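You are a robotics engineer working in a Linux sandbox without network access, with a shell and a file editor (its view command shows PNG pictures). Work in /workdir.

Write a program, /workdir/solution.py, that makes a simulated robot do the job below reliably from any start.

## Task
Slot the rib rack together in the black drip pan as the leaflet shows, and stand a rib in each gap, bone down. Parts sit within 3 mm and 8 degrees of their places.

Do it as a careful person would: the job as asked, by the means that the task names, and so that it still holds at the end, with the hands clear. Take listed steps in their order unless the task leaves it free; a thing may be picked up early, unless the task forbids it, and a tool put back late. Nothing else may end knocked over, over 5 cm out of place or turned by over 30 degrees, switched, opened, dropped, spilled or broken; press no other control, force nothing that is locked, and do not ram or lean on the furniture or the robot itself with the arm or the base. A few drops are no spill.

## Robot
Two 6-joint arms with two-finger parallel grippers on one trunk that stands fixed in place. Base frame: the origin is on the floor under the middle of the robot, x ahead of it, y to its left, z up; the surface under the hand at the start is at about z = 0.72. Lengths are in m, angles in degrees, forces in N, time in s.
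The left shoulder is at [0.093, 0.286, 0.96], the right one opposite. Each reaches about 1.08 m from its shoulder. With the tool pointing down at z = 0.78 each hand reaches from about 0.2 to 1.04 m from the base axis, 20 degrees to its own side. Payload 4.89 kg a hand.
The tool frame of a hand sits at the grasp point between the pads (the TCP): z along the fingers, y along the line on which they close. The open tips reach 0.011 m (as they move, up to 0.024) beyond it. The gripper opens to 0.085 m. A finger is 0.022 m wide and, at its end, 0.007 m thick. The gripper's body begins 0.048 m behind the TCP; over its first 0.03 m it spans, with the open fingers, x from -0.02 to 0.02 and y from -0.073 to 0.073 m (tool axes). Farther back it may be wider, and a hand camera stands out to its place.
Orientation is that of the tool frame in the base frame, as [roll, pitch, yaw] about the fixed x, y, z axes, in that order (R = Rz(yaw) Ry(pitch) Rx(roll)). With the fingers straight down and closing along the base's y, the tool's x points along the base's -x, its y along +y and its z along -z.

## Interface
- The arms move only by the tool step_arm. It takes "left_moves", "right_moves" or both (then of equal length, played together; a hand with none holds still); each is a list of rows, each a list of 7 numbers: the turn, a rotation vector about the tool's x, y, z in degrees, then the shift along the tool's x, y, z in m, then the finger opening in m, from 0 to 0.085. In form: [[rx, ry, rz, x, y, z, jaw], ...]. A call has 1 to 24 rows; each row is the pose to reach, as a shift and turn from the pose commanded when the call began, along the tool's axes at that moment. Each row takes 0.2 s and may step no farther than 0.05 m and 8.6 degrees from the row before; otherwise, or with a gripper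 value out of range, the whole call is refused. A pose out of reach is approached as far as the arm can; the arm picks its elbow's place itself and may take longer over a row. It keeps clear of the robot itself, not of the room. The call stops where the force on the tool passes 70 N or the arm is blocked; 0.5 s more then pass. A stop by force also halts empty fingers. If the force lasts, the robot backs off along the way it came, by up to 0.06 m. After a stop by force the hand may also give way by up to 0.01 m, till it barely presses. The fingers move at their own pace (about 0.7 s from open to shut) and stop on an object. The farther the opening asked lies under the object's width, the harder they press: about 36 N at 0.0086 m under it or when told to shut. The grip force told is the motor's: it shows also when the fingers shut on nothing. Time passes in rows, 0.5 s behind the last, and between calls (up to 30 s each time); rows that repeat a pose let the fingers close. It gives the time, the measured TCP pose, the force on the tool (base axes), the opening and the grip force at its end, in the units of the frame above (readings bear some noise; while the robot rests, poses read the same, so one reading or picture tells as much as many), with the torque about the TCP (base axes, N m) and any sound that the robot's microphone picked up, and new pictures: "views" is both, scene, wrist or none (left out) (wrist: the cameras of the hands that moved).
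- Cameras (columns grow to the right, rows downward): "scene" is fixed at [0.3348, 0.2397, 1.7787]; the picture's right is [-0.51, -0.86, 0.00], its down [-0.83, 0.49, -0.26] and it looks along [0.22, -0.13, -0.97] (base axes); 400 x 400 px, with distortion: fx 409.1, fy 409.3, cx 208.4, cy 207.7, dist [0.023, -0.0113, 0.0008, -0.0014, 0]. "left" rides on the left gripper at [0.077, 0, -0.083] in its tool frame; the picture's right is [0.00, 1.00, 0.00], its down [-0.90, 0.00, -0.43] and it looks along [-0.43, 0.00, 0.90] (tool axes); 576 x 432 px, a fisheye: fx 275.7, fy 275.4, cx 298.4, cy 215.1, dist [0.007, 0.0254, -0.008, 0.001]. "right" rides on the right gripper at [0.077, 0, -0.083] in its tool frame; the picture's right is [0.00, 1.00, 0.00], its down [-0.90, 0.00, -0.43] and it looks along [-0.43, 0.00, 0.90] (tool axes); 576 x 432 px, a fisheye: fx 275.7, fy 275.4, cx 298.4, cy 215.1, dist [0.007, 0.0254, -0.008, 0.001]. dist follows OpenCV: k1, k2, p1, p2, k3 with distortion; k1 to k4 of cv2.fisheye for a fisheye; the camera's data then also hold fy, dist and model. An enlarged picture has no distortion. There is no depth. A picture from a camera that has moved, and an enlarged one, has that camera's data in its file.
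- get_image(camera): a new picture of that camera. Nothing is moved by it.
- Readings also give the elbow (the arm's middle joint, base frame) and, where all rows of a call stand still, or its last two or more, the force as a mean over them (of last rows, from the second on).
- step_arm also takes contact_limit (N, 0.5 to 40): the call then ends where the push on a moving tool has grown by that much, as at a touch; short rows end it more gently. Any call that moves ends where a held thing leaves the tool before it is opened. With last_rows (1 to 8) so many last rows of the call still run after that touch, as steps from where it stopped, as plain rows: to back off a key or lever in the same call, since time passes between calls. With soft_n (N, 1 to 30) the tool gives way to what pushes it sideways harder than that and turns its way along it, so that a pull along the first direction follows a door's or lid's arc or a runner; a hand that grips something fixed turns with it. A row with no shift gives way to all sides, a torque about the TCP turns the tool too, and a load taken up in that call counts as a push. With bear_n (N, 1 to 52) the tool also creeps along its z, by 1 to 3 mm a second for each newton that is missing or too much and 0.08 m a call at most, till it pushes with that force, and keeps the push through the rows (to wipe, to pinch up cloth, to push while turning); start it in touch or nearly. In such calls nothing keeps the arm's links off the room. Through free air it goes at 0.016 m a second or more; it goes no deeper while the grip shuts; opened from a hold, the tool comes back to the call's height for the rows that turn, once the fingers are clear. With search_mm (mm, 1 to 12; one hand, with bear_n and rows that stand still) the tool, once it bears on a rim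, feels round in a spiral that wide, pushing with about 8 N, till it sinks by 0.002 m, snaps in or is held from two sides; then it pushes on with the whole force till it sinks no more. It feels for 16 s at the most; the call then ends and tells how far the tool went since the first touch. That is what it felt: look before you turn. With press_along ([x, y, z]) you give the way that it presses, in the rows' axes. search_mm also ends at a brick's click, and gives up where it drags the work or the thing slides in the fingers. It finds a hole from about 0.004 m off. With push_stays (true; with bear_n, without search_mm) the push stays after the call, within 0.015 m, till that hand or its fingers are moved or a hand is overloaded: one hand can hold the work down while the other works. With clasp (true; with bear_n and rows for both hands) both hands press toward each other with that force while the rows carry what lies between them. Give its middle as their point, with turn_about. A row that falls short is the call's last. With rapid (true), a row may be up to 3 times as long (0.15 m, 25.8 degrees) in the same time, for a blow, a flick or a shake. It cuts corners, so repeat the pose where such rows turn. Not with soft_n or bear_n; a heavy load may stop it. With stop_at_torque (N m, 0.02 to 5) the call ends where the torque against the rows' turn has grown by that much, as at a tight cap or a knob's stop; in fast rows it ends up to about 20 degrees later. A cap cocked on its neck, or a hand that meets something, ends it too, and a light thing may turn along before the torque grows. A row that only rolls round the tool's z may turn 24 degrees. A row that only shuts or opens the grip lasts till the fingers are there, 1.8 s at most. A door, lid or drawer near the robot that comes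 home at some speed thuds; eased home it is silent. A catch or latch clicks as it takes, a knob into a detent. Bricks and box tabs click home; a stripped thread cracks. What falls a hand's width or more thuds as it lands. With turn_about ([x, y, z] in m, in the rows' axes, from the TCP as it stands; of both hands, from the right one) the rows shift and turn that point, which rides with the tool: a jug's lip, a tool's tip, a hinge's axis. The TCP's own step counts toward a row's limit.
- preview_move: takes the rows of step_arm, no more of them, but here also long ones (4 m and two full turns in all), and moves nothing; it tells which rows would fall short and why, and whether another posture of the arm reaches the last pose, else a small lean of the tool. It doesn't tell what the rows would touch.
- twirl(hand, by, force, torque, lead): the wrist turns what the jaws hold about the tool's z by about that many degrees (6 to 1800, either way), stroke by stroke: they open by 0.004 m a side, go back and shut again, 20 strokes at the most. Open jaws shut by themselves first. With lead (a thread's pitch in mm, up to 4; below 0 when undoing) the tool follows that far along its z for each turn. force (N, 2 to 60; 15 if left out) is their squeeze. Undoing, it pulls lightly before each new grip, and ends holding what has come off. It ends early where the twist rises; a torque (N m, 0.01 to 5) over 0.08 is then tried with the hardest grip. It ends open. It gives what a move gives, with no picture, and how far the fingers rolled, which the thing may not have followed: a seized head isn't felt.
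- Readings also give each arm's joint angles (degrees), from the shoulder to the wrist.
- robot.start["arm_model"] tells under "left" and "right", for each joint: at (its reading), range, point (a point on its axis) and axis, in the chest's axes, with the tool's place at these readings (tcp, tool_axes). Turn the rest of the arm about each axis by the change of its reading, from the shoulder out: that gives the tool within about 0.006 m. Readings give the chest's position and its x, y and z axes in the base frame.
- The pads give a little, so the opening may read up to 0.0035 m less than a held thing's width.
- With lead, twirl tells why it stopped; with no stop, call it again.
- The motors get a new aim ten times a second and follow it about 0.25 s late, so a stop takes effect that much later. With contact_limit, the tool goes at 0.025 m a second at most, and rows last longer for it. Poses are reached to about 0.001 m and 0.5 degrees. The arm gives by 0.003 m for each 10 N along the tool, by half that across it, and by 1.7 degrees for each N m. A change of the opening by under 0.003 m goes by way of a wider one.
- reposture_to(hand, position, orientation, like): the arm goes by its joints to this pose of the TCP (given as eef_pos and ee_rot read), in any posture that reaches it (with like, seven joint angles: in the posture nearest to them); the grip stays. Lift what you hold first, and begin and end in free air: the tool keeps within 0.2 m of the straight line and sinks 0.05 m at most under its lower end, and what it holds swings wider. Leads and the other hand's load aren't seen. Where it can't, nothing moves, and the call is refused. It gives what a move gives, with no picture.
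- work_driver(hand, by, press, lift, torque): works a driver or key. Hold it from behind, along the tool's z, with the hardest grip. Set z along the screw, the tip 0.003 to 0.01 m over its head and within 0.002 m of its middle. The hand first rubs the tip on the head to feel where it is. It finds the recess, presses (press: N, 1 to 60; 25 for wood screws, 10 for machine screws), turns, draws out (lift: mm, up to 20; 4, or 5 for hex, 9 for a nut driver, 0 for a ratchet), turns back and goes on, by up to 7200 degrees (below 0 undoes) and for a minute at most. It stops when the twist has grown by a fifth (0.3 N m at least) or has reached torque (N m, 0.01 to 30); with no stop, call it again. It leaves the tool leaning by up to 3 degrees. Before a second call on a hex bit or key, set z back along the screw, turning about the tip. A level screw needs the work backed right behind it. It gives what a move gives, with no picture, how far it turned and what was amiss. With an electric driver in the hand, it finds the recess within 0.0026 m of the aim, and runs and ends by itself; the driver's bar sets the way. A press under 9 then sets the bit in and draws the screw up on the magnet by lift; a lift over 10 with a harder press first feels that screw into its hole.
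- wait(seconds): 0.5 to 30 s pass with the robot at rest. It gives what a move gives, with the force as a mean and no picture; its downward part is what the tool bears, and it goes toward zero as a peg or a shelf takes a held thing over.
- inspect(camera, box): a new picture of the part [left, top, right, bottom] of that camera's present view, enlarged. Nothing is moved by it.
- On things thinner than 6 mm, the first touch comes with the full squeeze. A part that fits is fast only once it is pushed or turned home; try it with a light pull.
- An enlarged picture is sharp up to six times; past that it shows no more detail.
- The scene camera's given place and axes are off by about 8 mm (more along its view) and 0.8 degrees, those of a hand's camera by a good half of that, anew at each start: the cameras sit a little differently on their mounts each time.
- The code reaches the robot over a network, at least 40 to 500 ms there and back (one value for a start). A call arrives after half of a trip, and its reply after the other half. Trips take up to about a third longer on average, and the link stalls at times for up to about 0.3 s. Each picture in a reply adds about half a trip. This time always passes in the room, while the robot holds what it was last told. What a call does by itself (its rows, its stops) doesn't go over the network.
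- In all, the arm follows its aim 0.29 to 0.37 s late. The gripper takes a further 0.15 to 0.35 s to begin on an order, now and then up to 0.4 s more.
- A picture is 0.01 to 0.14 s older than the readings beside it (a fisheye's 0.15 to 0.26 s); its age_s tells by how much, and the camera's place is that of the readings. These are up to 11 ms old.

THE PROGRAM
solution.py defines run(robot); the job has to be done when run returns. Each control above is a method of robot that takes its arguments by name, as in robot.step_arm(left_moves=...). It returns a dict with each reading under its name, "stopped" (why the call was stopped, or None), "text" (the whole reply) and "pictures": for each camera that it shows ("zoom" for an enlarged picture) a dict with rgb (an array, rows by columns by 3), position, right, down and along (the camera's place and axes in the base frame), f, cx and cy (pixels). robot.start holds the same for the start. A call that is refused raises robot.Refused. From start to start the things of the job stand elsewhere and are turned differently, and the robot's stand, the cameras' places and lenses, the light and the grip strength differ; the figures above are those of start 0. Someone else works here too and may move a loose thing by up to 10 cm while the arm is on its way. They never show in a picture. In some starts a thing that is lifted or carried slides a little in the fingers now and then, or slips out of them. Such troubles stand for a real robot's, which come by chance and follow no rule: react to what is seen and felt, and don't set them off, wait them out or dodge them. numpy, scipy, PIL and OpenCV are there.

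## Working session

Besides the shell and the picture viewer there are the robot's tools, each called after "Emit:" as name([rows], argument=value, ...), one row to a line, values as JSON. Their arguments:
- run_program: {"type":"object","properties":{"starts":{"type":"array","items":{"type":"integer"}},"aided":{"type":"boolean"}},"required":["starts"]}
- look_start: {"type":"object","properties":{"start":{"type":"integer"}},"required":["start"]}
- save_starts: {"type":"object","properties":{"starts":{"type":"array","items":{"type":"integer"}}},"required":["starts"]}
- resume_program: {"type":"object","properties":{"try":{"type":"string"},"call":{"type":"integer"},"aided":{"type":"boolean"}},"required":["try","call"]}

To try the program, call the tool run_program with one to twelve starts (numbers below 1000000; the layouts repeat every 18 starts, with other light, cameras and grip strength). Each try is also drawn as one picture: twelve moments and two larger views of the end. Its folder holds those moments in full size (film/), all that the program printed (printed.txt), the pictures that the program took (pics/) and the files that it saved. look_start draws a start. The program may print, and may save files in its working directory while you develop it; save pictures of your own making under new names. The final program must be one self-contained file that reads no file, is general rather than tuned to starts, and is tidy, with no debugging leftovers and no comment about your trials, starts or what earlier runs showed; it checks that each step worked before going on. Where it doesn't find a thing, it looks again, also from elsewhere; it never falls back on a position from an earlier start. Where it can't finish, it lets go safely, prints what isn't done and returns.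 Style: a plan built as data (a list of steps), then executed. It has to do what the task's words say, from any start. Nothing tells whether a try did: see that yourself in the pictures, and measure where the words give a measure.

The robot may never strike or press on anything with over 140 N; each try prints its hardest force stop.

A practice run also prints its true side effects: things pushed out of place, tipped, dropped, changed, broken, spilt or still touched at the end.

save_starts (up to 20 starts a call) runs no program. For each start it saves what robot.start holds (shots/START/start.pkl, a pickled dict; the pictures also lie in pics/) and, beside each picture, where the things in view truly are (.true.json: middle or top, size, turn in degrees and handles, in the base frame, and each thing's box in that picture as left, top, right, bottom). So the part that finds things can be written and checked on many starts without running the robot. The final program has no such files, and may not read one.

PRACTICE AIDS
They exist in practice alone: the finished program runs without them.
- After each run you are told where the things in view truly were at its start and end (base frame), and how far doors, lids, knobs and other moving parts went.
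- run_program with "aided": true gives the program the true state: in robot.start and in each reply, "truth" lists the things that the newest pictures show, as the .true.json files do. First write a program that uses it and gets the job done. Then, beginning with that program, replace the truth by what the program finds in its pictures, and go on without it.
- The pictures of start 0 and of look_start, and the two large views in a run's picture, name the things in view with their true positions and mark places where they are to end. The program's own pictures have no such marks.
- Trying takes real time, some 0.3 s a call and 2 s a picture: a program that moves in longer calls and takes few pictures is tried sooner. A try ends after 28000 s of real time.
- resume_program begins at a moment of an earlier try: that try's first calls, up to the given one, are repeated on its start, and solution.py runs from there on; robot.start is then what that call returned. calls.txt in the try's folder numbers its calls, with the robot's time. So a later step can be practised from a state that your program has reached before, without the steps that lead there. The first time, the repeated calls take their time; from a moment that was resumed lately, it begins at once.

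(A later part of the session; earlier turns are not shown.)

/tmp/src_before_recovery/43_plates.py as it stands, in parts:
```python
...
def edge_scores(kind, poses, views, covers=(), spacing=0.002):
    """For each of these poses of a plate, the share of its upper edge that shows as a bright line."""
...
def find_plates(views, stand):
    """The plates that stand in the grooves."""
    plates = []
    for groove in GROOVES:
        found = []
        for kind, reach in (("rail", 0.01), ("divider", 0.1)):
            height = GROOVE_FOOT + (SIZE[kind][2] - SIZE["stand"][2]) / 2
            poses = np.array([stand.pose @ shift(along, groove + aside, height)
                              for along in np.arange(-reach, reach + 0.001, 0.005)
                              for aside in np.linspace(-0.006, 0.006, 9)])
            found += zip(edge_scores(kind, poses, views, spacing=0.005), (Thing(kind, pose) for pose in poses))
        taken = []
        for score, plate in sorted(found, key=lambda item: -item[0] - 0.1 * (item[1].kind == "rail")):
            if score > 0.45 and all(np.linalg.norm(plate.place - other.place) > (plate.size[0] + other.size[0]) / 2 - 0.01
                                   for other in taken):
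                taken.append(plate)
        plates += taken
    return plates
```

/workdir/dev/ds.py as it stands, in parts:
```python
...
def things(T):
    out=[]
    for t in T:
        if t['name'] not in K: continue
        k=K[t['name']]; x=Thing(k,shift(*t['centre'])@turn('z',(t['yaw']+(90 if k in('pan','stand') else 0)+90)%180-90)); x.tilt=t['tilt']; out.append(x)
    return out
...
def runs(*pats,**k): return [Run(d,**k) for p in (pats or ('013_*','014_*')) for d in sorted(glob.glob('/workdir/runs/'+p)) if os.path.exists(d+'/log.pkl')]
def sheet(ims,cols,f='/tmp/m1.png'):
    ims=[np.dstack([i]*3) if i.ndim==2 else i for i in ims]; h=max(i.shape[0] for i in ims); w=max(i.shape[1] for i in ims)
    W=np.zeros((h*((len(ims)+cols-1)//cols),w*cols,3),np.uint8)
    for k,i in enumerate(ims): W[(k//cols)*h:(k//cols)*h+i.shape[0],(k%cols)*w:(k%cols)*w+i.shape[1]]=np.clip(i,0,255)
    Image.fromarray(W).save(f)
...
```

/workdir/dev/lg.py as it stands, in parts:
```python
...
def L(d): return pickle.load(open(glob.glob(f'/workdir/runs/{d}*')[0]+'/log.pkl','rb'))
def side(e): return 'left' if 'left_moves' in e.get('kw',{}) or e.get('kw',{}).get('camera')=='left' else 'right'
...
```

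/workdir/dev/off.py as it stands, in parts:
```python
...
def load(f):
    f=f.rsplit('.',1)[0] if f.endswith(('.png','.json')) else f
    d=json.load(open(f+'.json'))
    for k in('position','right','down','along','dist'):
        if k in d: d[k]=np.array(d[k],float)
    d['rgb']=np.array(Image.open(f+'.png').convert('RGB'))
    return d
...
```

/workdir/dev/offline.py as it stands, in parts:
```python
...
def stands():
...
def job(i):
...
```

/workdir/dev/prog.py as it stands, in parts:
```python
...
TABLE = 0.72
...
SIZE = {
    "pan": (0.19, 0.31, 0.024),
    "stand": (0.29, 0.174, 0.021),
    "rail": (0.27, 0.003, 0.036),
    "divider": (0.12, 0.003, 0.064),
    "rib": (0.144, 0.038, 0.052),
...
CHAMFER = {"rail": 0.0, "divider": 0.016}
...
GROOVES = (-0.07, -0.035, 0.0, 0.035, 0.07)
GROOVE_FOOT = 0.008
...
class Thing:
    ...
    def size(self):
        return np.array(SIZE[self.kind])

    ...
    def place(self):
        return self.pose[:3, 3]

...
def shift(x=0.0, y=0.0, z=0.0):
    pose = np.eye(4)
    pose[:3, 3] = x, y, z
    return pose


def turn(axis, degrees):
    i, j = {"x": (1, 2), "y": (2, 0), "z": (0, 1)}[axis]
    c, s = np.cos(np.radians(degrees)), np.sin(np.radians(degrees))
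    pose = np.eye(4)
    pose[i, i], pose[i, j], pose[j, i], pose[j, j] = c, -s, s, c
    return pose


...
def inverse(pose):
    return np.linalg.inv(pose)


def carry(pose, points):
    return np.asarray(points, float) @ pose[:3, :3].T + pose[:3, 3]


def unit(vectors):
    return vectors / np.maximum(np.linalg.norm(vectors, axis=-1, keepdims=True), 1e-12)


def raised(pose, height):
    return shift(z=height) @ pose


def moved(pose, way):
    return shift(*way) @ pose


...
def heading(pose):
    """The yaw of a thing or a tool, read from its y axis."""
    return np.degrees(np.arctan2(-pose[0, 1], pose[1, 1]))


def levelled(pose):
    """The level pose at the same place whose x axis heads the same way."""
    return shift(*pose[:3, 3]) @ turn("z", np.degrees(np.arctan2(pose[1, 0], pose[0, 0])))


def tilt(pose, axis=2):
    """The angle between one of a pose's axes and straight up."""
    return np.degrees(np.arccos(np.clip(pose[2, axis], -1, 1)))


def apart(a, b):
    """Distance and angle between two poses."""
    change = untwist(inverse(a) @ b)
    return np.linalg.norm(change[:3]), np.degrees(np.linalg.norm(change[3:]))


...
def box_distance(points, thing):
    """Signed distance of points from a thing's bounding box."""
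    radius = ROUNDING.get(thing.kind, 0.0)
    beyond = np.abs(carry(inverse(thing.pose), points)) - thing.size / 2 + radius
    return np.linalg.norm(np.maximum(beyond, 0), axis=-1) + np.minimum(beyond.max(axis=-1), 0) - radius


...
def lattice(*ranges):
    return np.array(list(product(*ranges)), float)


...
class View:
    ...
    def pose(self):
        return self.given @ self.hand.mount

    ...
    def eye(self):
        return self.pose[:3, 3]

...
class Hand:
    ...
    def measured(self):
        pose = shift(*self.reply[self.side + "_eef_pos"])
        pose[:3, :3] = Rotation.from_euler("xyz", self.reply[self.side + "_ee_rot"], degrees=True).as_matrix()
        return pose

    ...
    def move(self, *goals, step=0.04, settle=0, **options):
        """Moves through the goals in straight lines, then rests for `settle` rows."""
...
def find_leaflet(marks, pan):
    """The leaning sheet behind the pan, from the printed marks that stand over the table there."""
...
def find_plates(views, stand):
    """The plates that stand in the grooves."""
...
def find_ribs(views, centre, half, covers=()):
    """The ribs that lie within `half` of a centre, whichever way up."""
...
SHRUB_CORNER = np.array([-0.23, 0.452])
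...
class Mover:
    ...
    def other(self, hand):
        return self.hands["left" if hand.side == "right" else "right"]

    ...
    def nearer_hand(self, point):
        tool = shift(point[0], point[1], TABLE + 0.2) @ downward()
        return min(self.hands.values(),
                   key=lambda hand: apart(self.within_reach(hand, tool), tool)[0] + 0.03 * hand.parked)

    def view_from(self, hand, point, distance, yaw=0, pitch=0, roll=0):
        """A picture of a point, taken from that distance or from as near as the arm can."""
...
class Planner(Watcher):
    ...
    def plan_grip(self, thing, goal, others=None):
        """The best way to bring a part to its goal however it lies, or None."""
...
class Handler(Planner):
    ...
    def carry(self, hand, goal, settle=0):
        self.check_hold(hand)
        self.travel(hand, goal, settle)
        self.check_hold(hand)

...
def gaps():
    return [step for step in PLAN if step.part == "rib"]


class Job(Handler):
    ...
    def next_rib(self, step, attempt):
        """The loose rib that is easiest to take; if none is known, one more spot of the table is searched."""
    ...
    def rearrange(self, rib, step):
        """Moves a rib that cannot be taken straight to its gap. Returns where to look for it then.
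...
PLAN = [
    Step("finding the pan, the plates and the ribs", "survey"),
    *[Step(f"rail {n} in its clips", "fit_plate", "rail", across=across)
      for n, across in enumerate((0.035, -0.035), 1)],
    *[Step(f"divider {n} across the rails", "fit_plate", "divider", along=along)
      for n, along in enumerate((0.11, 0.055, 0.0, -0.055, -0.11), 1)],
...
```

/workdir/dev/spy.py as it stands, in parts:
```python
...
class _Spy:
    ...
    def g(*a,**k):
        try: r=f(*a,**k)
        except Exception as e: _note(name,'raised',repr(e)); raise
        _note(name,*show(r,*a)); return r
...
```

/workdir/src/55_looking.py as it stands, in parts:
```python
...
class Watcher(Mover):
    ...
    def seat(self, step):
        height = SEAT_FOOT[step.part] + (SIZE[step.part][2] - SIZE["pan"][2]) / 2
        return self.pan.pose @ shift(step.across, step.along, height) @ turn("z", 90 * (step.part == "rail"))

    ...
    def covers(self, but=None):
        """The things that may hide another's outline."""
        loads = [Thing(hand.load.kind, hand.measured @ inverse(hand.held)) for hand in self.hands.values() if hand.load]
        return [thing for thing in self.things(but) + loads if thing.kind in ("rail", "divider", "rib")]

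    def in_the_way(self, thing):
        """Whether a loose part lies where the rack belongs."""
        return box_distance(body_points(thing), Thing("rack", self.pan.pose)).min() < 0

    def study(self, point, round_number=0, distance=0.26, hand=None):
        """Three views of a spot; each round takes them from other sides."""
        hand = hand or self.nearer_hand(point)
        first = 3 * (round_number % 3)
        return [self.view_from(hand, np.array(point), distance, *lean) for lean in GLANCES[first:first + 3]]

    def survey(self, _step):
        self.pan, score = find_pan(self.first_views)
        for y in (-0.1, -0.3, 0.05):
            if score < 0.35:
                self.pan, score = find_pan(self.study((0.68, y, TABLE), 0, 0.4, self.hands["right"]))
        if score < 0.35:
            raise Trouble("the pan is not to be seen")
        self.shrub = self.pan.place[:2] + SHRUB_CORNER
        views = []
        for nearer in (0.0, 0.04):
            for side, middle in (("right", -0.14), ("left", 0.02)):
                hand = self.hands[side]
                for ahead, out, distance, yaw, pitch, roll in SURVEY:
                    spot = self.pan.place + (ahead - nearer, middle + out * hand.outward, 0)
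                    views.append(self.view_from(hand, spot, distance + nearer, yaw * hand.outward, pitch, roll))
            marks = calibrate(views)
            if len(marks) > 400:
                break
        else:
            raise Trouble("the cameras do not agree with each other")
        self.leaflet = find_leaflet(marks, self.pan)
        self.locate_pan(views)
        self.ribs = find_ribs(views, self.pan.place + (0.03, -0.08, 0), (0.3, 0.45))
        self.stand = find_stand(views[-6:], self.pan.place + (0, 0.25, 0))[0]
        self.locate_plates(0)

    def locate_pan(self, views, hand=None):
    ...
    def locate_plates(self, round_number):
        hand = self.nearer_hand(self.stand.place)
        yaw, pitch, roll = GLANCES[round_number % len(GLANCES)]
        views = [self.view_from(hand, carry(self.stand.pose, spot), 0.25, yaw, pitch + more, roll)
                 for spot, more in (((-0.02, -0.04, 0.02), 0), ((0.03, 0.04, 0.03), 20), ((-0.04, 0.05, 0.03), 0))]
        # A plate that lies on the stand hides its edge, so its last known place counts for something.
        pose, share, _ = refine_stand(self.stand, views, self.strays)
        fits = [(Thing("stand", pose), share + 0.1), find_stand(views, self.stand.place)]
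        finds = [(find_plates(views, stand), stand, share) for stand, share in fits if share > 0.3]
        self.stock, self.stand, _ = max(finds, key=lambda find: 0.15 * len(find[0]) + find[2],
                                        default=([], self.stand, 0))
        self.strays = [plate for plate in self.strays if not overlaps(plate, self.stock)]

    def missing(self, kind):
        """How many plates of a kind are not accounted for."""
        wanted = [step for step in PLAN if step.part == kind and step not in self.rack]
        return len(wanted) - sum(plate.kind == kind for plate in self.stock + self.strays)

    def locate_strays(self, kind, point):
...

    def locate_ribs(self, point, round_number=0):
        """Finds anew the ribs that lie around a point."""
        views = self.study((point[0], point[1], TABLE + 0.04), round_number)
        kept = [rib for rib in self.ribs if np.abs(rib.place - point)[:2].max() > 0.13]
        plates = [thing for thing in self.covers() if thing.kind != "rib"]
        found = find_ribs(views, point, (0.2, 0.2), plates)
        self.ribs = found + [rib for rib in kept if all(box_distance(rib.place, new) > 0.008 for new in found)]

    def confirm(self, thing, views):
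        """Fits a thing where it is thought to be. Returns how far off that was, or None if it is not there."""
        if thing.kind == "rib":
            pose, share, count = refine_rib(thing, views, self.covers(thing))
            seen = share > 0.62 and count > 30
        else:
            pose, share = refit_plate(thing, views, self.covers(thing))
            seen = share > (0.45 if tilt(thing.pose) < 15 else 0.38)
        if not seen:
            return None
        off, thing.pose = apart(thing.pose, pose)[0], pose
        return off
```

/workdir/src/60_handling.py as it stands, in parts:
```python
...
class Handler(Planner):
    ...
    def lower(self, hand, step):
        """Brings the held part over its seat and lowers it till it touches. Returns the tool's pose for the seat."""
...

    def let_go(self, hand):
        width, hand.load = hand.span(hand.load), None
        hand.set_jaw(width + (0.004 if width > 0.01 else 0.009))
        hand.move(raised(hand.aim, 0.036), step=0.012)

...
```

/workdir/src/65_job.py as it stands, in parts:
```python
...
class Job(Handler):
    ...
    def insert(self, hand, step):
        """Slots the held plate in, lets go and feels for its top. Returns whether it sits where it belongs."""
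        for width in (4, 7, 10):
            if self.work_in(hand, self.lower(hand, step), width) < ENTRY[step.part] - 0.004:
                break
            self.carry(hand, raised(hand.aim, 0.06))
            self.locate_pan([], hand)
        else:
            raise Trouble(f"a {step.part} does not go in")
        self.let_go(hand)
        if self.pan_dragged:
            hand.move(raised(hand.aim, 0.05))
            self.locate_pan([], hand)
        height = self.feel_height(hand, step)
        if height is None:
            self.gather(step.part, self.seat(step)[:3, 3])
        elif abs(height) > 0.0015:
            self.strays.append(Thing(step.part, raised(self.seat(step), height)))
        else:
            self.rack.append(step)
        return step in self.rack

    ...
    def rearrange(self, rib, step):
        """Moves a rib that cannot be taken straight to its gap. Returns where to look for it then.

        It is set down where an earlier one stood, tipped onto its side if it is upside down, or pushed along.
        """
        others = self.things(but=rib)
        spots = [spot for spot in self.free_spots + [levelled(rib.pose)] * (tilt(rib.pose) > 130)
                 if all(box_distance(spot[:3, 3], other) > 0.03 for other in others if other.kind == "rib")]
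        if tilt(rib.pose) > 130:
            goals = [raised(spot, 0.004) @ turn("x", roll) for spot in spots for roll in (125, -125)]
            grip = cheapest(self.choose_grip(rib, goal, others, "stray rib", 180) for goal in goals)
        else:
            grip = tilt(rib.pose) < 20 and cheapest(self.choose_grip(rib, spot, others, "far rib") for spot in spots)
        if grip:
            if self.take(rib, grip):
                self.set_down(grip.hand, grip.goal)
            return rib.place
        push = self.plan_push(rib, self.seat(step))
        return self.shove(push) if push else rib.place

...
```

```bash
cd /workdir/dev && python3 - <<'EOF'
from lg import *
for d in ('020_start108','020_start122','020_start125','020_start120','020_start110','020_start113'):
    log=[e for e in L(d) if 'note' not in e]
    for a,b in zip(log,log[1:]):
        if 'let_go' in b['stack'] and 'set_jaw' in b['stack'] and 'bring_rib' in b['stack']:
            s=side(b); print(d[-3:],b['call'],'w',a[s+'_width'],'->',b[s+'_width'],'dt',round(b['clock']-a['clock'],1),'F',a[s+'_force'],b[s+'_force'],'dpos',1000*(np.array(b[s+'_eef_pos'])-a[s+'_eef_pos']),a[s+'_ee_rot'],'grip',a[s+'_grasp_force'])
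EOF
```

```text
108 279 w 0.038 -> 0.0422 dt 1.9 F [0.1, 0.3, -2.0] [-1.0, -0.2, 0.4] dpos [-0.1  0.1  0. ] [179.9, -0.7, 180.0] grip 24.2
108 322 w 0.0381 -> 0.0424 dt 1.4 F [-0.1, -0.6, -0.8] [-0.7, -0.1, 0.5] dpos [ 0.1  0.  -1.2] [-179.9, -1.1, 179.6] grip 23.5
108 347 w 0.0379 -> 0.0425 dt 1.6 F [0.4, 0.4, -1.6] [0.7, -0.7, 0.6] dpos [-1.6  0.3  0. ] [180.0, -2.7, 179.8] grip 23.8
122 243 w 0.038 -> 0.0423 dt 1.3 F [-1.4, -0.2, 0.9] [0.1, -0.4, -1.0] dpos [ 0.   0.1 -1. ] [-180.0, -0.1, 179.9] grip 32.5
122 262 w 0.0381 -> 0.0422 dt 1.7 F [-0.8, 0.4, -2.0] [0.2, -0.5, 0.3] dpos [ 0.2 -0.1  0. ] [180.0, -0.1, 179.8] grip 33.0
122 281 w 0.0376 -> 0.0426 dt 1.5 F [0.2, 0.1, -0.5] [0.8, 0.8, -0.2] dpos [ 0.1 -0.1 -0.1] [179.9, 14.1, 179.6] grip 32.7
122 300 w 0.0379 -> 0.0423 dt 1.6 F [0.8, 0.2, -0.9] [-0.7, -0.3, -0.9] dpos [ 0.   0.1 -0.5] [179.8, 27.8, 179.8] grip 33.1
122 319 w 0.038 -> 0.0425 dt 1.7 F [-0.6, 0.6, -2.3] [0.4, 0.5, 0.0] dpos [0.  0.  0.1] [-180.0, 0.0, -179.6] grip 32.8
122 348 w 0.0379 -> 0.0423 dt 1.6 F [-0.3, -0.1, -2.0] [0.6, 0.4, 0.2] dpos [0.  0.1 0. ] [-179.7, -0.1, -179.7] grip 32.3
125 252 w 0.0381 -> 0.0424 dt 1.8 F [-0.6, -1.2, 1.7] [0.4, 0.7, -0.8] dpos [-0.1 -0.1  0.1] [179.8, -0.6, -179.9] grip 24.6
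125 271 w 0.0379 -> 0.0428 dt 1.4 F [0.3, 0.2, -1.3] [0.5, -0.1, 0.6] dpos [ 0.  0. -1.] [-179.7, 15.2, 179.7] grip 25.1
125 290 w 0.038 -> 0.0425 dt 1.4 F [-0.8, 0.1, 1.0] [0.3, 0.4, 0.4] dpos [-0.3 -0.2 -0.9] [180.0, -0.7, 179.5] grip 24.1
125 310 w 0.0381 -> 0.042 dt 1.6 F [-0.1, 1.1, -0.9] [0.1, -0.3, -0.3] dpos [0.  0.  0.1] [-179.9, 27.1, -180.0] grip 24.7
125 329 w 0.0381 -> 0.0426 dt 1.4 F [0.8, -0.2, -1.9] [0.2, 0.5, 0.7] dpos [-0.1  0.3 -0.1] [179.9, -1.2, -179.6] grip 24.4
125 358 w 0.038 -> 0.0425 dt 1.8 F [-0.6, -0.1, -3.1] [0.8, 0.4, 0.8] dpos [-1.1 -0.4 -0.2] [-179.8, 0.1, 179.9] grip 24.7
120 269 w 0.0382 -> 0.0424 dt 1.9 F [-0.4, 0.0, 0.7] [-0.1, -0.2, 0.2] dpos [-0.1 -0.1  0. ] [-179.9, 0.5, -179.7] grip 28.5
120 288 w 0.0383 -> 0.0423 dt 2.4 F [0.7, -1.0, 3.5] [-0.4, -0.3, 0.1] dpos [-0.3  0.   0.1] [-179.9, 0.4, 180.0] grip 28.9
120 307 w 0.0382 -> 0.0422 dt 1.9 F [0.2, 0.0, 1.2] [0.4, -0.2, 0.8] dpos [-0.1 -0.1  0. ] [-180.0, 0.4, 180.0] grip 28.9
120 326 w 0.0379 -> 0.0423 dt 1.5 F [0.1, 0.2, -1.8] [0.5, 0.0, 0.9] dpos [ 0.1 -0.1  0.1] [179.9, 0.2, -180.0] grip 28.6
120 345 w 0.0381 -> 0.0425 dt 2.2 F [0.5, 0.3, 2.6] [0.9, 0.6, 0.0] dpos [-0.1  0.   0.1] [180.0, 15.0, -179.5] grip 29.1
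120 374 w 0.0378 -> 0.0423 dt 1.5 F [0.7, -0.6, -2.7] [-0.2, -0.5, 0.0] dpos [0.  0.1 0.2] [-179.8, 0.7, -179.5] grip 28.7
110 373 w 0.0381 -> 0.0422 dt 1.6 F [-0.6, -0.5, -1.5] [0.2, -0.4, 0.3] dpos [ 0.1 -0.1  0. ] [179.8, -0.3, 179.9] grip 37.3
110 392 w 0.038 -> 0.0424 dt 1.6 F [-0.2, 0.5, -1.1] [0.7, 0.7, 0.6] dpos [0.  0.1 0.1] [179.9, 0.4, 179.5] grip 36.6
110 411 w 0.038 -> 0.0423 dt 1.6 F [-0.1, 0.3, -1.5] [-0.3, 0.2, -0.3] dpos [0.1 0.  0.1] [-180.0, 0.4, 179.9] grip 36.1
113 264 w 0.038 -> 0.0423 dt 1.6 F [-0.3, 0.4, -0.1] [0.0, 0.1, -0.2] dpos [-0.9 -0.1 -1.1] [-179.8, -0.1, -179.1] grip 30.7
113 283 w 0.0379 -> 0.0427 dt 1.9 F [0.6, -0.2, -1.7] [0.2, -0.8, 0.4] dpos [ 0.  -0.1  0.1] [179.8, 0.0, -179.2] grip 30.7
113 302 w 0.038 -> 0.0422 dt 1.5 F [-0.5, -0.7, -0.4] [-0.4, 0.3, -0.8] dpos [0.1 0.  0. ] [-179.9, 0.0, -179.5] grip 30.8
113 321 w 0.0379 -> 0.0428 dt 1.4 F [-0.5, 0.2, -1.9] [-1.2, 0.5, 3.6] dpos [0.1 0.1 0.5] [180.0, -0.1, -179.4] grip 30.5
```

```bash
cd /workdir/dev && export OMP_NUM_THREADS=1 OPENBLAS_NUM_THREADS=1 && cat > e11.py <<'EOF'
from ds import *
for d in sys.argv[1:]:
  for dd in sorted(glob.glob('/workdir/runs/'+d)):
    if not os.path.exists(dd+'/log.pkl'): continue
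    log=pickle.load(open(dd+'/log.pkl','rb')); pan=None; est=None; out=[]; first=None; lastT=[]
    for e in log:
        if 'note' in e:
            n=e['note']
            if n[0] in('locate_pan','check_pan') and not isinstance(n[1],str):
                est=n[1]
                if first is None: first=(est[:2,3]-pan.place[:2])*1000
            if n[0]=='lower' and n[1]!='raised' and 'rib' not in n[1]:
                if 'rail' in n[1] and n[1][0]=='r': out.append(f"R pan{(est[:2,3]-pan.place[:2])*1000} {heading(est)-heading(pan.pose):.1f}d hand{n[3][:2]*1000} {'CAUGHT' if n[3][2]>0.003 else 'in'}({n[3][2]*1000:.0f})")
                else: out.append('d' if n[3][2]<0.003 else f'D({n[3][2]*1000:.0f})')
            continue
        T=things(e['truth']); pan=([t for t in T if t.kind=='pan'] or [pan])[0]
    print(os.path.basename(dd),first,*out)
EOF
python3 e11.py '01[6-9]_*' '020_*'
```

```text
Traceback (most recent call last):
  File "/workdir/dev/e11.py", line 13, in <module>
    if 'rail' in n[1] and n[1][0]=='r': out.append(f"R pan{(est[:2,3]-pan.place[:2])*1000} {heading(est)-heading(pan.pose):.1f}d hand{n[3][:2]*1000} {'CAUGHT' if n[3][2]>0.003 else 'in'}({n[3][2]*1000:.0f})")
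                                                                                                                                      ~^^^
IndexError: tuple index out of range
```

```bash
cd /workdir/dev && export OMP_NUM_THREADS=1 OPENBLAS_NUM_THREADS=1 && sed -i "s/if n\[0\]=='lower' and n\[1\]!='raised'/if n[0]=='lower' and len(n)>3 and n[1]!='raised'/" e11.py && python3 e11.py '01[6-9]_*' '020_*'
```

```text
016_start54 [-0.07  0.08]
017_start59 [-0.4  0.2] R pan[-0.17  0.31] -0.0d hand[-0.53  0.  ] in(0) R pan[-0.37 -0.09] -0.1d hand[ 0.18 -1.29] CAUGHT(9) d D(13) d D(12) d
017_start66 [-0.01 -0.37]
017_start71 [-0.04 -0.33] R pan[-0.02 -0.28] -0.0d hand[ 0.12 -0.14] in(-0) R pan[ 0.02 -0.11] 0.0d hand[ 0.08 -0.7 ] in(0) d d d d d
018_start73 [ 0.29 -1.35] R pan[ 0.4  -1.89] 0.0d hand[0.6  1.34] CAUGHT(8) R pan[ 0.53 -1.25] -0.0d hand[ 0.47 -0.16] CAUGHT(16) D(11) D(11) d D(13) d
018_start74 [-0.58 -0.22] R pan[-0.37 -0.43] 0.0d hand[-0.23  0.63] in(1) R pan[-0.44 -0.94] 0.0d hand[-0.56 -0.08] CAUGHT(9) d D(12) d d D(11)
018_start75 [ 0.35 -0.65] R pan[ 0.82 -0.16] -0.1d hand[-0.02  0.36] CAUGHT(4) R pan[ 0.19 -0.8 ] 0.1d hand[-1.18 -0.13] CAUGHT(11) d d
018_start76 [ 0.18 -0.82] R pan[ 0.25 -0.76] -0.0d hand[-0.05  0.1 ] in(0) R pan[ 0.22 -0.56] -0.0d hand[0.48 0.38] CAUGHT(9) d D(11) d d
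018_start78 [ 0.19 18.95] R pan[ 0.39 18.68] 0.0d hand[0.21 0.74] CAUGHT(10)
018_start79 [0.75 0.55] R pan[0.73 0.55] -0.0d hand[-0.43  0.25] in(0) R pan[0.96 0.65] -0.0d hand[ 0.04 -1.56] CAUGHT(9) d D(13) d D(11) d
018_start80 [ 0.65 -0.18] R pan[ 0.95 -0.17] -0.0d hand[-0.25  0.73] in(0) R pan[0.91 0.29] 0.1d hand[-0.61 -0.08] CAUGHT(4) D(5)
018_start81 [-0.57 -0.67]
018_start82 [-0.16 -0.66] R pan[ 0.19 -0.45] -0.0d hand[-0.49 -0.61] CAUGHT(4) R pan[ 0.28 -0.44] 0.0d hand[ 0.22 -0.34] in(0) d D(12) d D(12) d
018_start83 [-0.37 -0.32] R pan[-0.32  0.02] 0.0d hand[-0.08  0.75] CAUGHT(4) R pan[-0.21  0.19] -0.1d hand[0.4  0.41] in(0) d d D(12) d d
018_start85 [0.45 0.15] R pan[0.5  0.04] -0.1d hand[-0.9 -0.7] in(0) R pan[0.43 0.07] -0.1d hand[-0.13  0.83] in(2) d d d D(12) d
018_start87 [0.86 0.31] R pan[0.7  0.38] -0.0d hand[-0.6   0.09] in(-0) R pan[0.68 0.43] 0.0d hand[-0.08 -0.33] in(-0) d d d
019_start103 [-0.12  0.89] R pan[0.24 0.91] 0.0d hand[-0.74 -0.23] in(-0)
019_start94 [0.28 0.24] R pan[0.37 0.97] -0.1d hand[-0.07  0.05] CAUGHT(15) R pan[-0.05 -0.23] -0.0d hand[-0.38 -0.01] CAUGHT(5)
019_start99 [ 0.3  -0.14] R pan[ 0.29 -0.56] 0.1d hand[-0.29 -0.32] CAUGHT(16) R pan[ 0.65 -0.07] -0.1d hand[ 0.01 -1.41] CAUGHT(7) D(11) d
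020_start108 [-0.41  0.16] R pan[-0.18  0.32] -0.0d hand[ 0.18 -0.25] CAUGHT(9) R pan[-1.04  0.09] -0.0d hand[-0.06  0.75] CAUGHT(13) D(10) D(12) d D(4) d
020_start110 [1.02 0.13] R pan[ 1.14 -0.02] -0.1d hand[ 0.56 -0.35] CAUGHT(21) R pan[0.66 0.67] -0.3d hand[ 0.25 -0.31] CAUGHT(11) R pan[0.62 0.16] -0.4d hand[0.77 0.28] in(0) R pan[0.58 0.17] -0.4d hand[-0.39 -0.75] CAUGHT(7) d d d d d
020_start113 [ 0.14 -0.47] R pan[ 0.5  -0.44] -0.2d hand[ 0.39 -0.03] CAUGHT(19) R pan[-0.49 -0.66] -0.2d hand[ 0.37 -0.06] CAUGHT(3) D(31) d d d d
020_start120 [ 1.3  -0.06] R pan[ 1.44 -0.01] -0.1d hand[-0.34  0.73] CAUGHT(14) R pan[0.74 0.25] 0.2d hand[-1.14 -0.9 ] in(-0) d d d d d
020_start122 [0.34 0.44] R pan[0.6  0.79] 0.0d hand[-0.   -0.64] in(0) R pan[0.65 0.58] -0.1d hand[-0.75 -1.29] in(-0) d d d d d
020_start125 [-0.72  0.36] R pan[-0.7   0.63] 0.0d hand[ 0.3  -0.88] CAUGHT(9) R pan[-1.    0.72] -0.0d hand[-0.1  -0.26] CAUGHT(12) d d D(12) d d
```

```bash
cd /workdir && python3 - <<'EOF'
p='src/43_plates.py'; s=open(p).read()
s=s.replace('''        for kind, reach in (("rail", 0.01), ("divider", 0.1)):''','''        for kind in ("rail", "divider"):''')
s=s.replace('''for along in np.arange(-reach, reach + 0.001, 0.005)''','''for along in np.linspace(-0.13, 0.13, 66)''')
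open(p,'w').write(s)
p='src/55_looking.py'; s=open(p).read()
s=s.replace('''        self.leaflet = find_leaflet(marks, self.pan)
        self.locate_pan(views)
''','''        self.leaflet, rough = find_leaflet(marks, self.pan), self.pan
        self.locate_pan(views)
        if apart(rough.pose, self.pan.pose)[0] < 0.025:
            self.shrub = self.pan.place[:2] + SHRUB_CORNER
''')
a=s.index("    def locate_ribs("); b=s.index("    def confirm(")
s=s[:a]+'''    def locate_ribs(self, point, round_number=0):
        """Finds anew the ribs that lie around a point; one that has toppled is also seen from its end and its side."""
        views = self.study((point[0], point[1], TABLE + 0.04), round_number)
        plates = [thing for thing in self.covers() if thing.kind != "rib"]
        found = find_ribs(views, point, (0.2, 0.2), plates)
        toppled = [rib for rib in found if tilt(rib.pose) > 15]
        for rib, (aside, pitch) in product(toppled[:2], ((0, 35), (90, 20))):
            yaw = (heading(levelled(rib.pose)) + aside + 90) % 180 - 90
            views.append(self.view_from(self.nearer_hand(rib.place), rib.place, 0.25, yaw, pitch))
        if toppled:
            found = find_ribs(views, point, (0.2, 0.2), plates)
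        kept = [rib for rib in self.ribs if np.abs(rib.place - point)[:2].max() > 0.13]
        self.ribs = found + [rib for rib in kept if all(box_distance(rib.place, new) > 0.008 for new in found)]

'''+s[b:]
open(p,'w').write(s)
p='src/65_job.py'; s=open(p).read()
old=s[s.index("        others = self.things(but=rib)\n        spots = [spot"):s.index("            goals = [raised(spot, 0.004)")]
new='''        others, upside_down = self.things(but=rib), tilt(rib.pose) > 130
        spots = self.free_spots + ([levelled(rib.pose)] if upside_down and not self.in_the_way(rib) else [])
        spots = [spot for spot in spots if all(box_distance(spot[:3, 3], other) > 0.03 for other in others)]
        if upside_down:
'''
s=s.replace(old,new)
s=s.replace('''            self.lower(hand, step)
            self.let_go(hand)
''','''            self.centre(hand, self.lower(hand, step))
            self.let_go(hand)
''')
open(p,'w').write(s)
p='src/60_handling.py'; s=open(p).read()
s=s.replace('''    def let_go(self, hand):''','''    def centre(self, hand, goal):
        """Slides a rib on the rails by what the arm has missed, so that the opening fingers clear its neighbours."""
        for _ in range(2):
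            miss = (goal[:3, 3] - hand.measured[:3, 3]) * (1, 1, 0)
            if 0.0006 < np.linalg.norm(miss) < 0.003:
                hand.move(moved(hand.aim, 0.8 * miss), settle=1)

    def let_go(self, hand):''')
open(p,'w').write(s)
EOF
cat dev/off2.py; grep -n "def find_plates" -A22 src/43_plates.py
```

```text
from offline import *
def scene(i,case,rng):
    j=job(i)
    if j.stand is None:
        T=stands()[i]; j.stand=[t for t in T if t.kind=='stand'][0]; j.stock=[t for t in T if t.kind in('rail','divider')]
    steps=[s for s in PLAN if s.action=='fit_plate']; order=sorted(j.stock,key=lambda p:carry(inverse(j.stand.pose),p.place)@(0.1,1,0))
    if case.startswith('rib'):
        j.rack=steps; j.stock=[]; k=rng.integers(0,4)
        if len(j.ribs)<=k: return None
        for r,s in zip(j.ribs[:k],gaps()): r.pose=j.seat(s)
        r=j.ribs[k]; p=r.place if case=='rib home' else j.pan.place+(rng.uniform(-.12,.12),rng.uniform(-.22,-.19),0)
        r.pose=shift(p[0],p[1],TABLE+0.021)@turn('z',heading(r.pose)+rng.normal(0,20))@turn('x',rng.choice([90,-90]))
        if any(box_distance(body_points(r),o).min()<-0.003 for o in j.ribs if o is not r): return None
        return j,r,gaps()[k]
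    k=rng.integers(0,2) if case.startswith('rail') else rng.integers(2,7)
    if case=='tent': k=rng.integers(2,5)
    j.rack=steps[:k]; j.stock=order[k+1:]; p=order[k]; H=p.size[2]; st=steps[k]
    x,y,_=carry(inverse(j.stand.pose),p.place)
    if case.endswith('stand'): p.pose=j.stand.pose@shift(x+rng.normal(0,.005),y-H/2-rng.uniform(0,.006),0.012)@turn('z',rng.normal(0,4))@turn('x',90)
    elif case=='tent': p.pose=j.stand.pose@shift(x+rng.normal(0,.003),y-0.004,0.008)@turn('x',-36)@shift(z=0.032)
    elif case.endswith('rails'):
        if k>5: return None
        p.pose=j.pan.pose@shift(rng.normal(0,.012),st.along-0.03,0.0295)@turn('z',rng.normal(0,10))@turn('x',rng.choice([90,-90]))
    elif case.endswith('pan'): p.pose=j.pan.pose@shift(rng.choice([-0.06,0.06,0]) if k==0 else rng.choice([-0.06,0]),0,-0.0065)@turn('z',90)@turn('x',rng.choice([90,-90]))
    elif case.endswith('table'): p.pose=shift(*(j.pan.place[:2]+(rng.uniform(-.17,-.15),rng.uniform(-.1,.1))),TABLE+0.0015)@turn('z',90+rng.normal(0,15))@turn('x',rng.choice([90,-90]))
    j.strays=[p]
    if any(box_distance(body_points(p),o).min()<-0.003 for o in j.ribs): return None
    return j,p,st
def show(g): return f"{g.hand.side[0]}{'>' if g.then else ''}{g.cost:.0f}"
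def solve(a):
    i,case,seed=a; s=scene(i,case,np.random.default_rng(seed*100+i))
    if s is None: return ''
    j,t,st=s; out=''
    if t.kind=='rib':
        for _ in range(3):
            g=j.plan_grip(t,j.seat(st))
            if g: return out+show(g)
            u=j.plan_push(t,j.seat(st))
            if not u: return out+'X'
            out+='p' if u.cost<30 else 'P'; t.pose=moved(t.pose,u.stroke-0.01*unit(u.stroke))
        return out+'X'
    for st in [s for s in PLAN if s.action=='fit_plate' and s not in j.rack and s.part==t.kind]:
        for _ in range(4):
            P=j.plates_for(st); p,g=next(((p,g) for p in P for g in [j.plan_grip(p,j.seat(st))] if g),(None,None))
            if g:
                j.forget(p); j.rack.append(st)
                if p is t: return out+show(g)
                out+='.'; break
            P.sort(key=lambda p:p in j.stock); u=next(filter(None,(j.plan_push(p,j.seat(st)) for p in P)),None)
            if not u: return out+'X'
            out+=('p' if u.cost<30 else 'P') if u.thing is t else 's'; u.thing.pose=moved(u.thing.pose,u.stroke-0.01*unit(u.stroke))
        else: return out+'X'
if __name__=='__main__':
    from multiprocessing import Pool
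    with Pool(2) as p:
        for case in sys.argv[1:] or ('div stand','rail stand','tent','div rails','rail pan','div table','rib home','rib between'):
            t0=time.time(); print(case,':',*p.map(solve,[(i,case,1) for i in range(18)],1),f'{time.time()-t0:.0f}s',flush=True)
72:def find_plates(views, stand):
73-    """The plates that stand in the grooves."""
74-    plates = []
75-    for groove in GROOVES:
76-        found = []
77-        for kind in ("rail", "divider"):
78-            height = GROOVE_FOOT + (SIZE[kind][2] - SIZE["stand"][2]) / 2
79-            poses = np.array([stand.pose @ shift(along, groove + aside, height)
80-                              for along in np.linspace(-0.13, 0.13, 66)
81-                              for aside in np.linspace(-0.006, 0.006, 9)])
82-            found += zip(edge_scores(kind, poses, views, spacing=0.005), (Thing(kind, pose) for pose in poses))
83-        taken = []
84-        for score, plate in sorted(found, key=lambda item: -item[0] - 0.1 * (item[1].kind == "rail")):
85-            if score > 0.45 and all(np.linalg.norm(plate.place - other.place) > (plate.size[0] + other.size[0]) / 2 - 0.01
86-                                   for other in taken):
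87-                taken.append(plate)
88-        plates += taken
89-    return plates
```

```bash
cd /workdir/dev && export OMP_NUM_THREADS=1 OPENBLAS_NUM_THREADS=1 && cat > pl.py <<'EOF'
from ds import *
C=[]
for r in runs('01[6-9]_*','02*'):
    V=r.views('locate_plates'); N=[e['note'][1] for e in r.log if 'note' in e and e['note'][0]=='locate_plates']
    for k,n in zip(range(0,len(V)-2,3),N):
        T={}
        for v in V[k:k+3]:
            for t in v.truth: T[t.kind,tuple(np.round(t.place,2))]=t
        if not isinstance(n,str): C.append((r.name,V[k].call,V[k:k+3],Thing('stand',n),list(T.values())))
def one(k):
    name,call,vs,st,T=C[k]; t0=time.time(); F=find_plates(vs,st); out=[]; used=[]
    for t in T:
        if t.kind not in('rail','divider') or t.tilt>8 or box_distance(t.place,st)>0.03: continue
        f=min([f for f in F if f.kind==t.kind],key=lambda f:np.linalg.norm(f.place-t.place),default=None)
        if f is None or np.linalg.norm(f.place-t.place)>0.012: out.append(('MISS',name,call,t.kind,carry(inverse(st.pose),t.place)*1000)); continue
        used.append(f); out.append(('ok',carry(inverse(t.pose),f.place)*1000))
    return out+[('GHOST',name,call,f.kind,carry(inverse(st.pose),f.place)*1000) for f in F if f not in used],time.time()-t0
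if __name__=='__main__':
    from multiprocessing import Pool
    with Pool(2) as p: R=p.map(one,range(len(C)))
    O=[o for r,_ in R for o in r]
    for o in O:
        if o[0]!='ok': print(*o)
    E=np.array([o[1] for o in O if o[0]=='ok']); print(len(C),'cases',len(E),'ok; rms',np.sqrt((E**2).mean(0)),'max',np.abs(E).max(0),'t',np.mean([t for _,t in R]))
EOF
time python3 pl.py
```

```text
MISS 017_start66 28 rail [  0.11 -87.98  15.5 ]
MISS 017_start66 28 rail [ -0.04 -52.97  15.5 ]
MISS 017_start66 28 divider [-76.21 -18.45  29.5 ]
MISS 017_start66 28 divider [ 75.87 -18.47  29.5 ]
MISS 017_start66 28 divider [-76.36  16.57  29.5 ]
MISS 017_start66 28 divider [75.72 16.55 29.5 ]
MISS 017_start66 28 divider [-76.51  51.58  29.5 ]
GHOST 017_start66 28 rail [-18.   30.5  15.5]
MISS 018_start75 178 divider [54.37 40.   29.5 ]
MISS 018_start80 220 divider [75.1  39.78 29.5 ]
MISS 019_start103 98 divider [76.55 33.86 29.5 ]
GHOST 019_start103 98 divider [38.  35.  29.5]
MISS 019_start103 116 divider [-75.13 -49.44  29.5 ]
MISS 019_start103 116 divider [ 76.47 -49.08  29.5 ]
MISS 019_start103 116 divider [-75.09 -14.09  29.5 ]
MISS 019_start103 116 divider [ 76.52 -13.73  29.5 ]
MISS 019_start103 116 divider [-75.18  20.28  29.5 ]
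MISS 019_start94 85 divider [-76.35 -46.13  29.5 ]
MISS 019_start94 85 divider [ 75.92 -46.5   29.5 ]
MISS 019_start94 85 divider [-76.34 -11.07  29.5 ]
MISS 019_start94 85 divider [ 75.93 -11.44  29.5 ]
MISS 019_start94 85 divider [-76.32  23.99  29.5 ]
MISS 019_start99 314 divider [75.96 36.06 29.5 ]
MISS 019_start99 314 divider [-76.8   71.03  29.5 ]
GHOST 019_start99 314 rail [114.   38.   15.5]
69 cases 254 ok; rms [2.47 0.98 0.  ] max [10.81  3.37  0.  ] t 0.5822405953338181
real	0m29.700s
user	0m39.073s
sys	0m2.060s
```

```bash
cd /workdir && python3 - <<'EOF'
p='src/43_plates.py'; s=open(p).read()
a=s.index("def find_plates(")
s=s[:a]+'''def find_plates(views, stand, kinds):
    """The plates of these kinds that stand in the grooves."""
    plates, places = [], lattice(np.linspace(-0.13, 0.13, 66), np.linspace(-0.006, 0.006, 9))
    for groove in GROOVES:
        found, taken = [], []
        for kind in kinds:
            height = GROOVE_FOOT + (SIZE[kind][2] - SIZE["stand"][2]) / 2
            poses = np.array([stand.pose @ shift(along, groove + aside, height) for along, aside in places])
            scores = edge_scores(kind, poses, views, spacing=0.005)
            # A stretch of a rail's edge may pass for a divider, so a rail in its usual place goes first.
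            ranks = scores + 0.1 * (kind == "rail") * (np.abs(places[:, 0]) < 0.012)
            found += [(ranks[k], Thing(kind, poses[k])) for k in np.flatnonzero(scores > 0.45)]
        for _, plate in sorted(found, key=lambda item: -item[0]):
            if all(apart(plate.pose, other.pose)[0] > (plate.size[0] + other.size[0]) / 2 - 0.01 for other in taken):
                taken.append(plate)
        plates += taken
    return plates
'''
open(p,'w').write(s)
p='src/55_looking.py'; s=open(p).read()
s=s.replace('''        finds = [(find_plates(views, stand), stand, share) for stand, share in fits if share > 0.3]
''','''        kinds = [kind for kind in CHAMFER if self.wanted(kind)]
        finds = [(find_plates(views, stand, kinds), stand, share) for stand, share in fits if share > 0.3]
''')
s=s.replace('''    def missing(self, kind):
        """How many plates of a kind are not accounted for."""
        wanted = [step for step in PLAN if step.part == kind and step not in self.rack]
        return len(wanted) - sum(plate.kind == kind for plate in self.stock + self.strays)
''','''    def wanted(self, kind):
        """How many plates of a kind are still to be fitted."""
        return sum(step.part == kind and step not in self.rack for step in PLAN)

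    def missing(self, kind):
        """How many plates of a kind are not accounted for."""
        return self.wanted(kind) - sum(plate.kind == kind for plate in self.stock + self.strays)
''')
open(p,'w').write(s)
EOF
cd dev; export OMP_NUM_THREADS=1 OPENBLAS_NUM_THREADS=1
sed -i "s/F=find_plates(vs,st)/F=find_plates(vs,st,['rail','divider'] if call<130 else ['divider'])/" pl.py; python3 pl.py | grep -v -e start66 -e '103 116' -e '94 85'
python3 - <<'EOF'
from pl import *
ims=[]
for name,call,vs,st,T in C:
    if (name,call) in(('019_start103',98),('019_start99',314)): ims+=[v.rgb for v in vs]
sheet(ims,3)
EOF
```

```text
MISS 018_start75 178 divider [54.37 40.   29.5 ]
MISS 018_start80 220 divider [75.1  39.78 29.5 ]
MISS 019_start103 98 divider [76.55 33.86 29.5 ]
GHOST 019_start103 98 divider [38.  35.  29.5]
MISS 019_start99 314 divider [75.96 36.06 29.5 ]
MISS 019_start99 314 divider [-76.8   71.03  29.5 ]
GHOST 019_start99 314 divider [46.  35.  29.5]
69 cases 254 ok; rms [2.47 0.98 0.  ] max [10.81  3.37  0.  ] t 0.39472074439560156
```

View /tmp/m1.png

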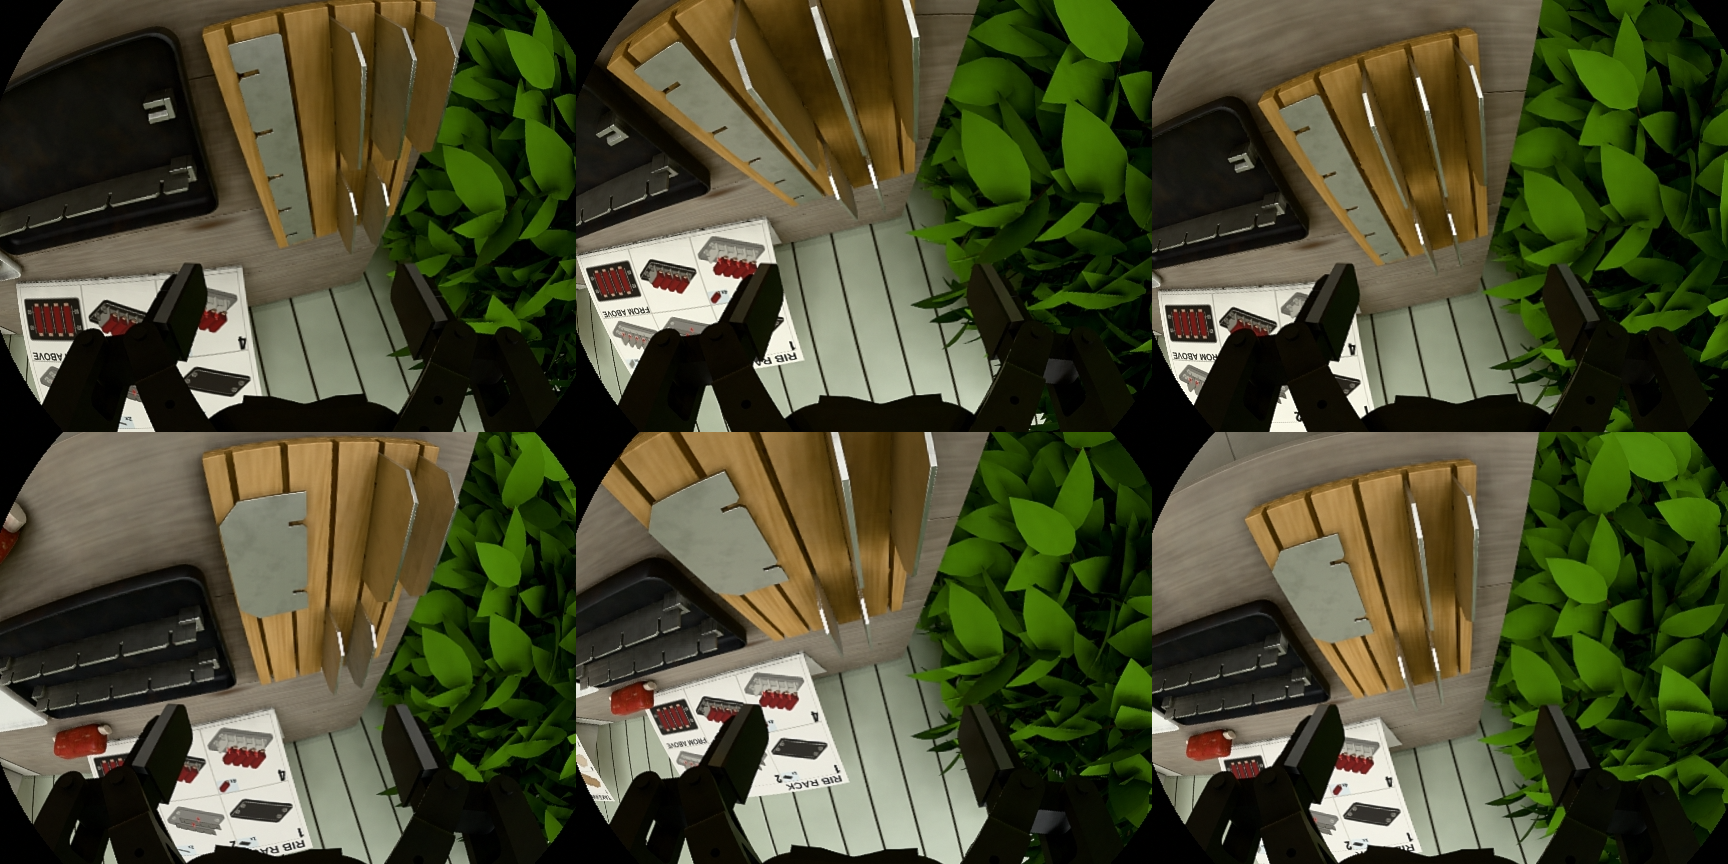

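```bash
cd /workdir && python3 - <<'EOF'
p='src/43_plates.py'; s=open(p).read()
s=s.replace('''def find_plates(views, stand, kinds):
    """The plates of these kinds that stand in the grooves."""''','''def find_plates(views, stand, kinds, known):
    """The plates of these kinds that stand in the grooves; less proof will do where one is known to have stood."""''')
s=s.replace('''            scores = edge_scores(kind, poses, views, spacing=0.005)
''','''            scores = edge_scores(kind, poses, views, spacing=0.005)
            for plate in known:
                scores += 0.08 * (plate.kind == kind) * (np.linalg.norm(poses[:, :3, 3] - plate.place, axis=1) < 0.004)
''')
open(p,'w').write(s)
p='src/55_looking.py'; s=open(p).read()
s=s.replace("find_plates(views, stand, kinds), stand","find_plates(views, stand, kinds, self.stock), stand")
open(p,'w').write(s)
EOF
cd dev; export OMP_NUM_THREADS=1 OPENBLAS_NUM_THREADS=1
sed -i "s/else \['divider'\])/else ['divider'],[])/" pl.py
cat > off3.py <<'EOF'
from offline import *
def solve(a):
    i,case=a; j=job(i); rng=np.random.default_rng(i); j.rack=[s for s in PLAN if s.action=='fit_plate']; j.stock=[]
    if j.stand is None: j.stand=[t for t in stands()[i] if t.kind=='stand'][0]
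    if len(j.ribs)<4: return '-'
    j.ribs.sort(key=lambda r:r.place[0]); k=3 if case=='far' else rng.integers(0,4)
    for r,s in zip(j.ribs[:k],gaps()): j.free_spots.append(r.pose); r.pose=j.seat(s)
    r=j.ribs[k]; st=gaps()[k]; out=[]
    if case=='upside': r.pose=r.pose@turn('x',180)
    if case=='upside gap': j.free_spots.append(r.pose); r.pose=j.seat(st)@turn('x',180)
    if case=='side gap': j.free_spots.append(r.pose); r.pose=raised(j.seat(st),-0.007)@turn('x',90)
    if case=='lean gap': j.free_spots.append(r.pose); r.pose=raised(j.seat(st),0.022)@shift(y=0.008)@turn('x',35)
    if case=='across': j.free_spots.append(r.pose); r.pose=j.pan.pose@shift(0,-0.05,0.088)@turn('z',70); k=0
    def take(t,g): out.append(f"{g.hand.side[0]}{g.cost:.0f}"); return g.hand
    def set_down(h,p): r.pose=shift(*p[:2,3],TABLE+0.021)@levelled(p)@shift(*-p[:3,3]*0)@np.eye(4) if 0 else (levelled(p)@shift(z=TABLE+0.021-p[2,3])@turn('x',90*np.sign(p[2,1])) if tilt(p)>90 else p)
    def shove(u): out.append('p' if u.cost<30 else 'P'); r.pose=moved(r.pose,u.stroke-0.01*unit(u.stroke)); return r.place
    j.take,j.set_down,j.shove=take,set_down,shove
    for _ in range(4):
        j.next_rib(st,0); g=j.plan_grip(r,j.seat(st))
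        if g: return ''.join(out)+f"{g.hand.side[0]}{'>' if g.then else ''}{g.cost:.0f}"
        j.rearrange(r,st)
    return ''.join(out)+'X'
if __name__=='__main__':
    from multiprocessing import Pool
    with Pool(2) as p:
        for case in sys.argv[1:] or ('far','upside','upside gap','side gap','lean gap','across'):
            t0=time.time(); print(case,':',*p.map(solve,[(i,case) for i in range(18)],1),f'{time.time()-t0:.0f}s',flush=True)
EOF
timeout 560 python3 off3.py
```

```text
far : r0 r1 r1 r0 r0 pr3 r1 r0 r0 r0 r1 r1 r0 r0 r1 r1 r1 l3 16s
upside : r0l>2 r0r>2 r2r>2 r0l>2 r0r>2 r0r>2 r0l>2 r0r>2 r0r>2 r0l>2 r2l>2 r0r>2 r0r>2 r0l>2 r0r>2 r1r>2 r0r>2 r0r>2 15s
upside gap : Pr3l>2 Pr4r>2 Pr4r>2 Pr4l>2 Pr4r>2 Pr4r>2 Pr4l>2 Pr4r>2 Pr4r>2 Pr3l>2 Pr4l>2 r0r>2 Pr4r>2 Pr3l>2 r0r>2 Pr3r>2 Pr4r>2 Pr3r>2 88s
side gap : pl>1 pl>2 pl>1 pl>1 pl>2 pl>2 pl>2 pl>1 pl>2 pl>2 pl>1 l>2 pl>2 pl>1 l>2 pl>1 pl>2 pl>2 255s
lean gap : r0 r0 r0 r0 r0 r0 r0 r0 r0 r0 r0 r0 r0 r0 r0 r0 r0 r0 5s
across : r0 r0 r0 r0 r0 r0 r0 r0 r0 r0 r0 r0 r0 r0 r0 r0 r0 r0 2s
```

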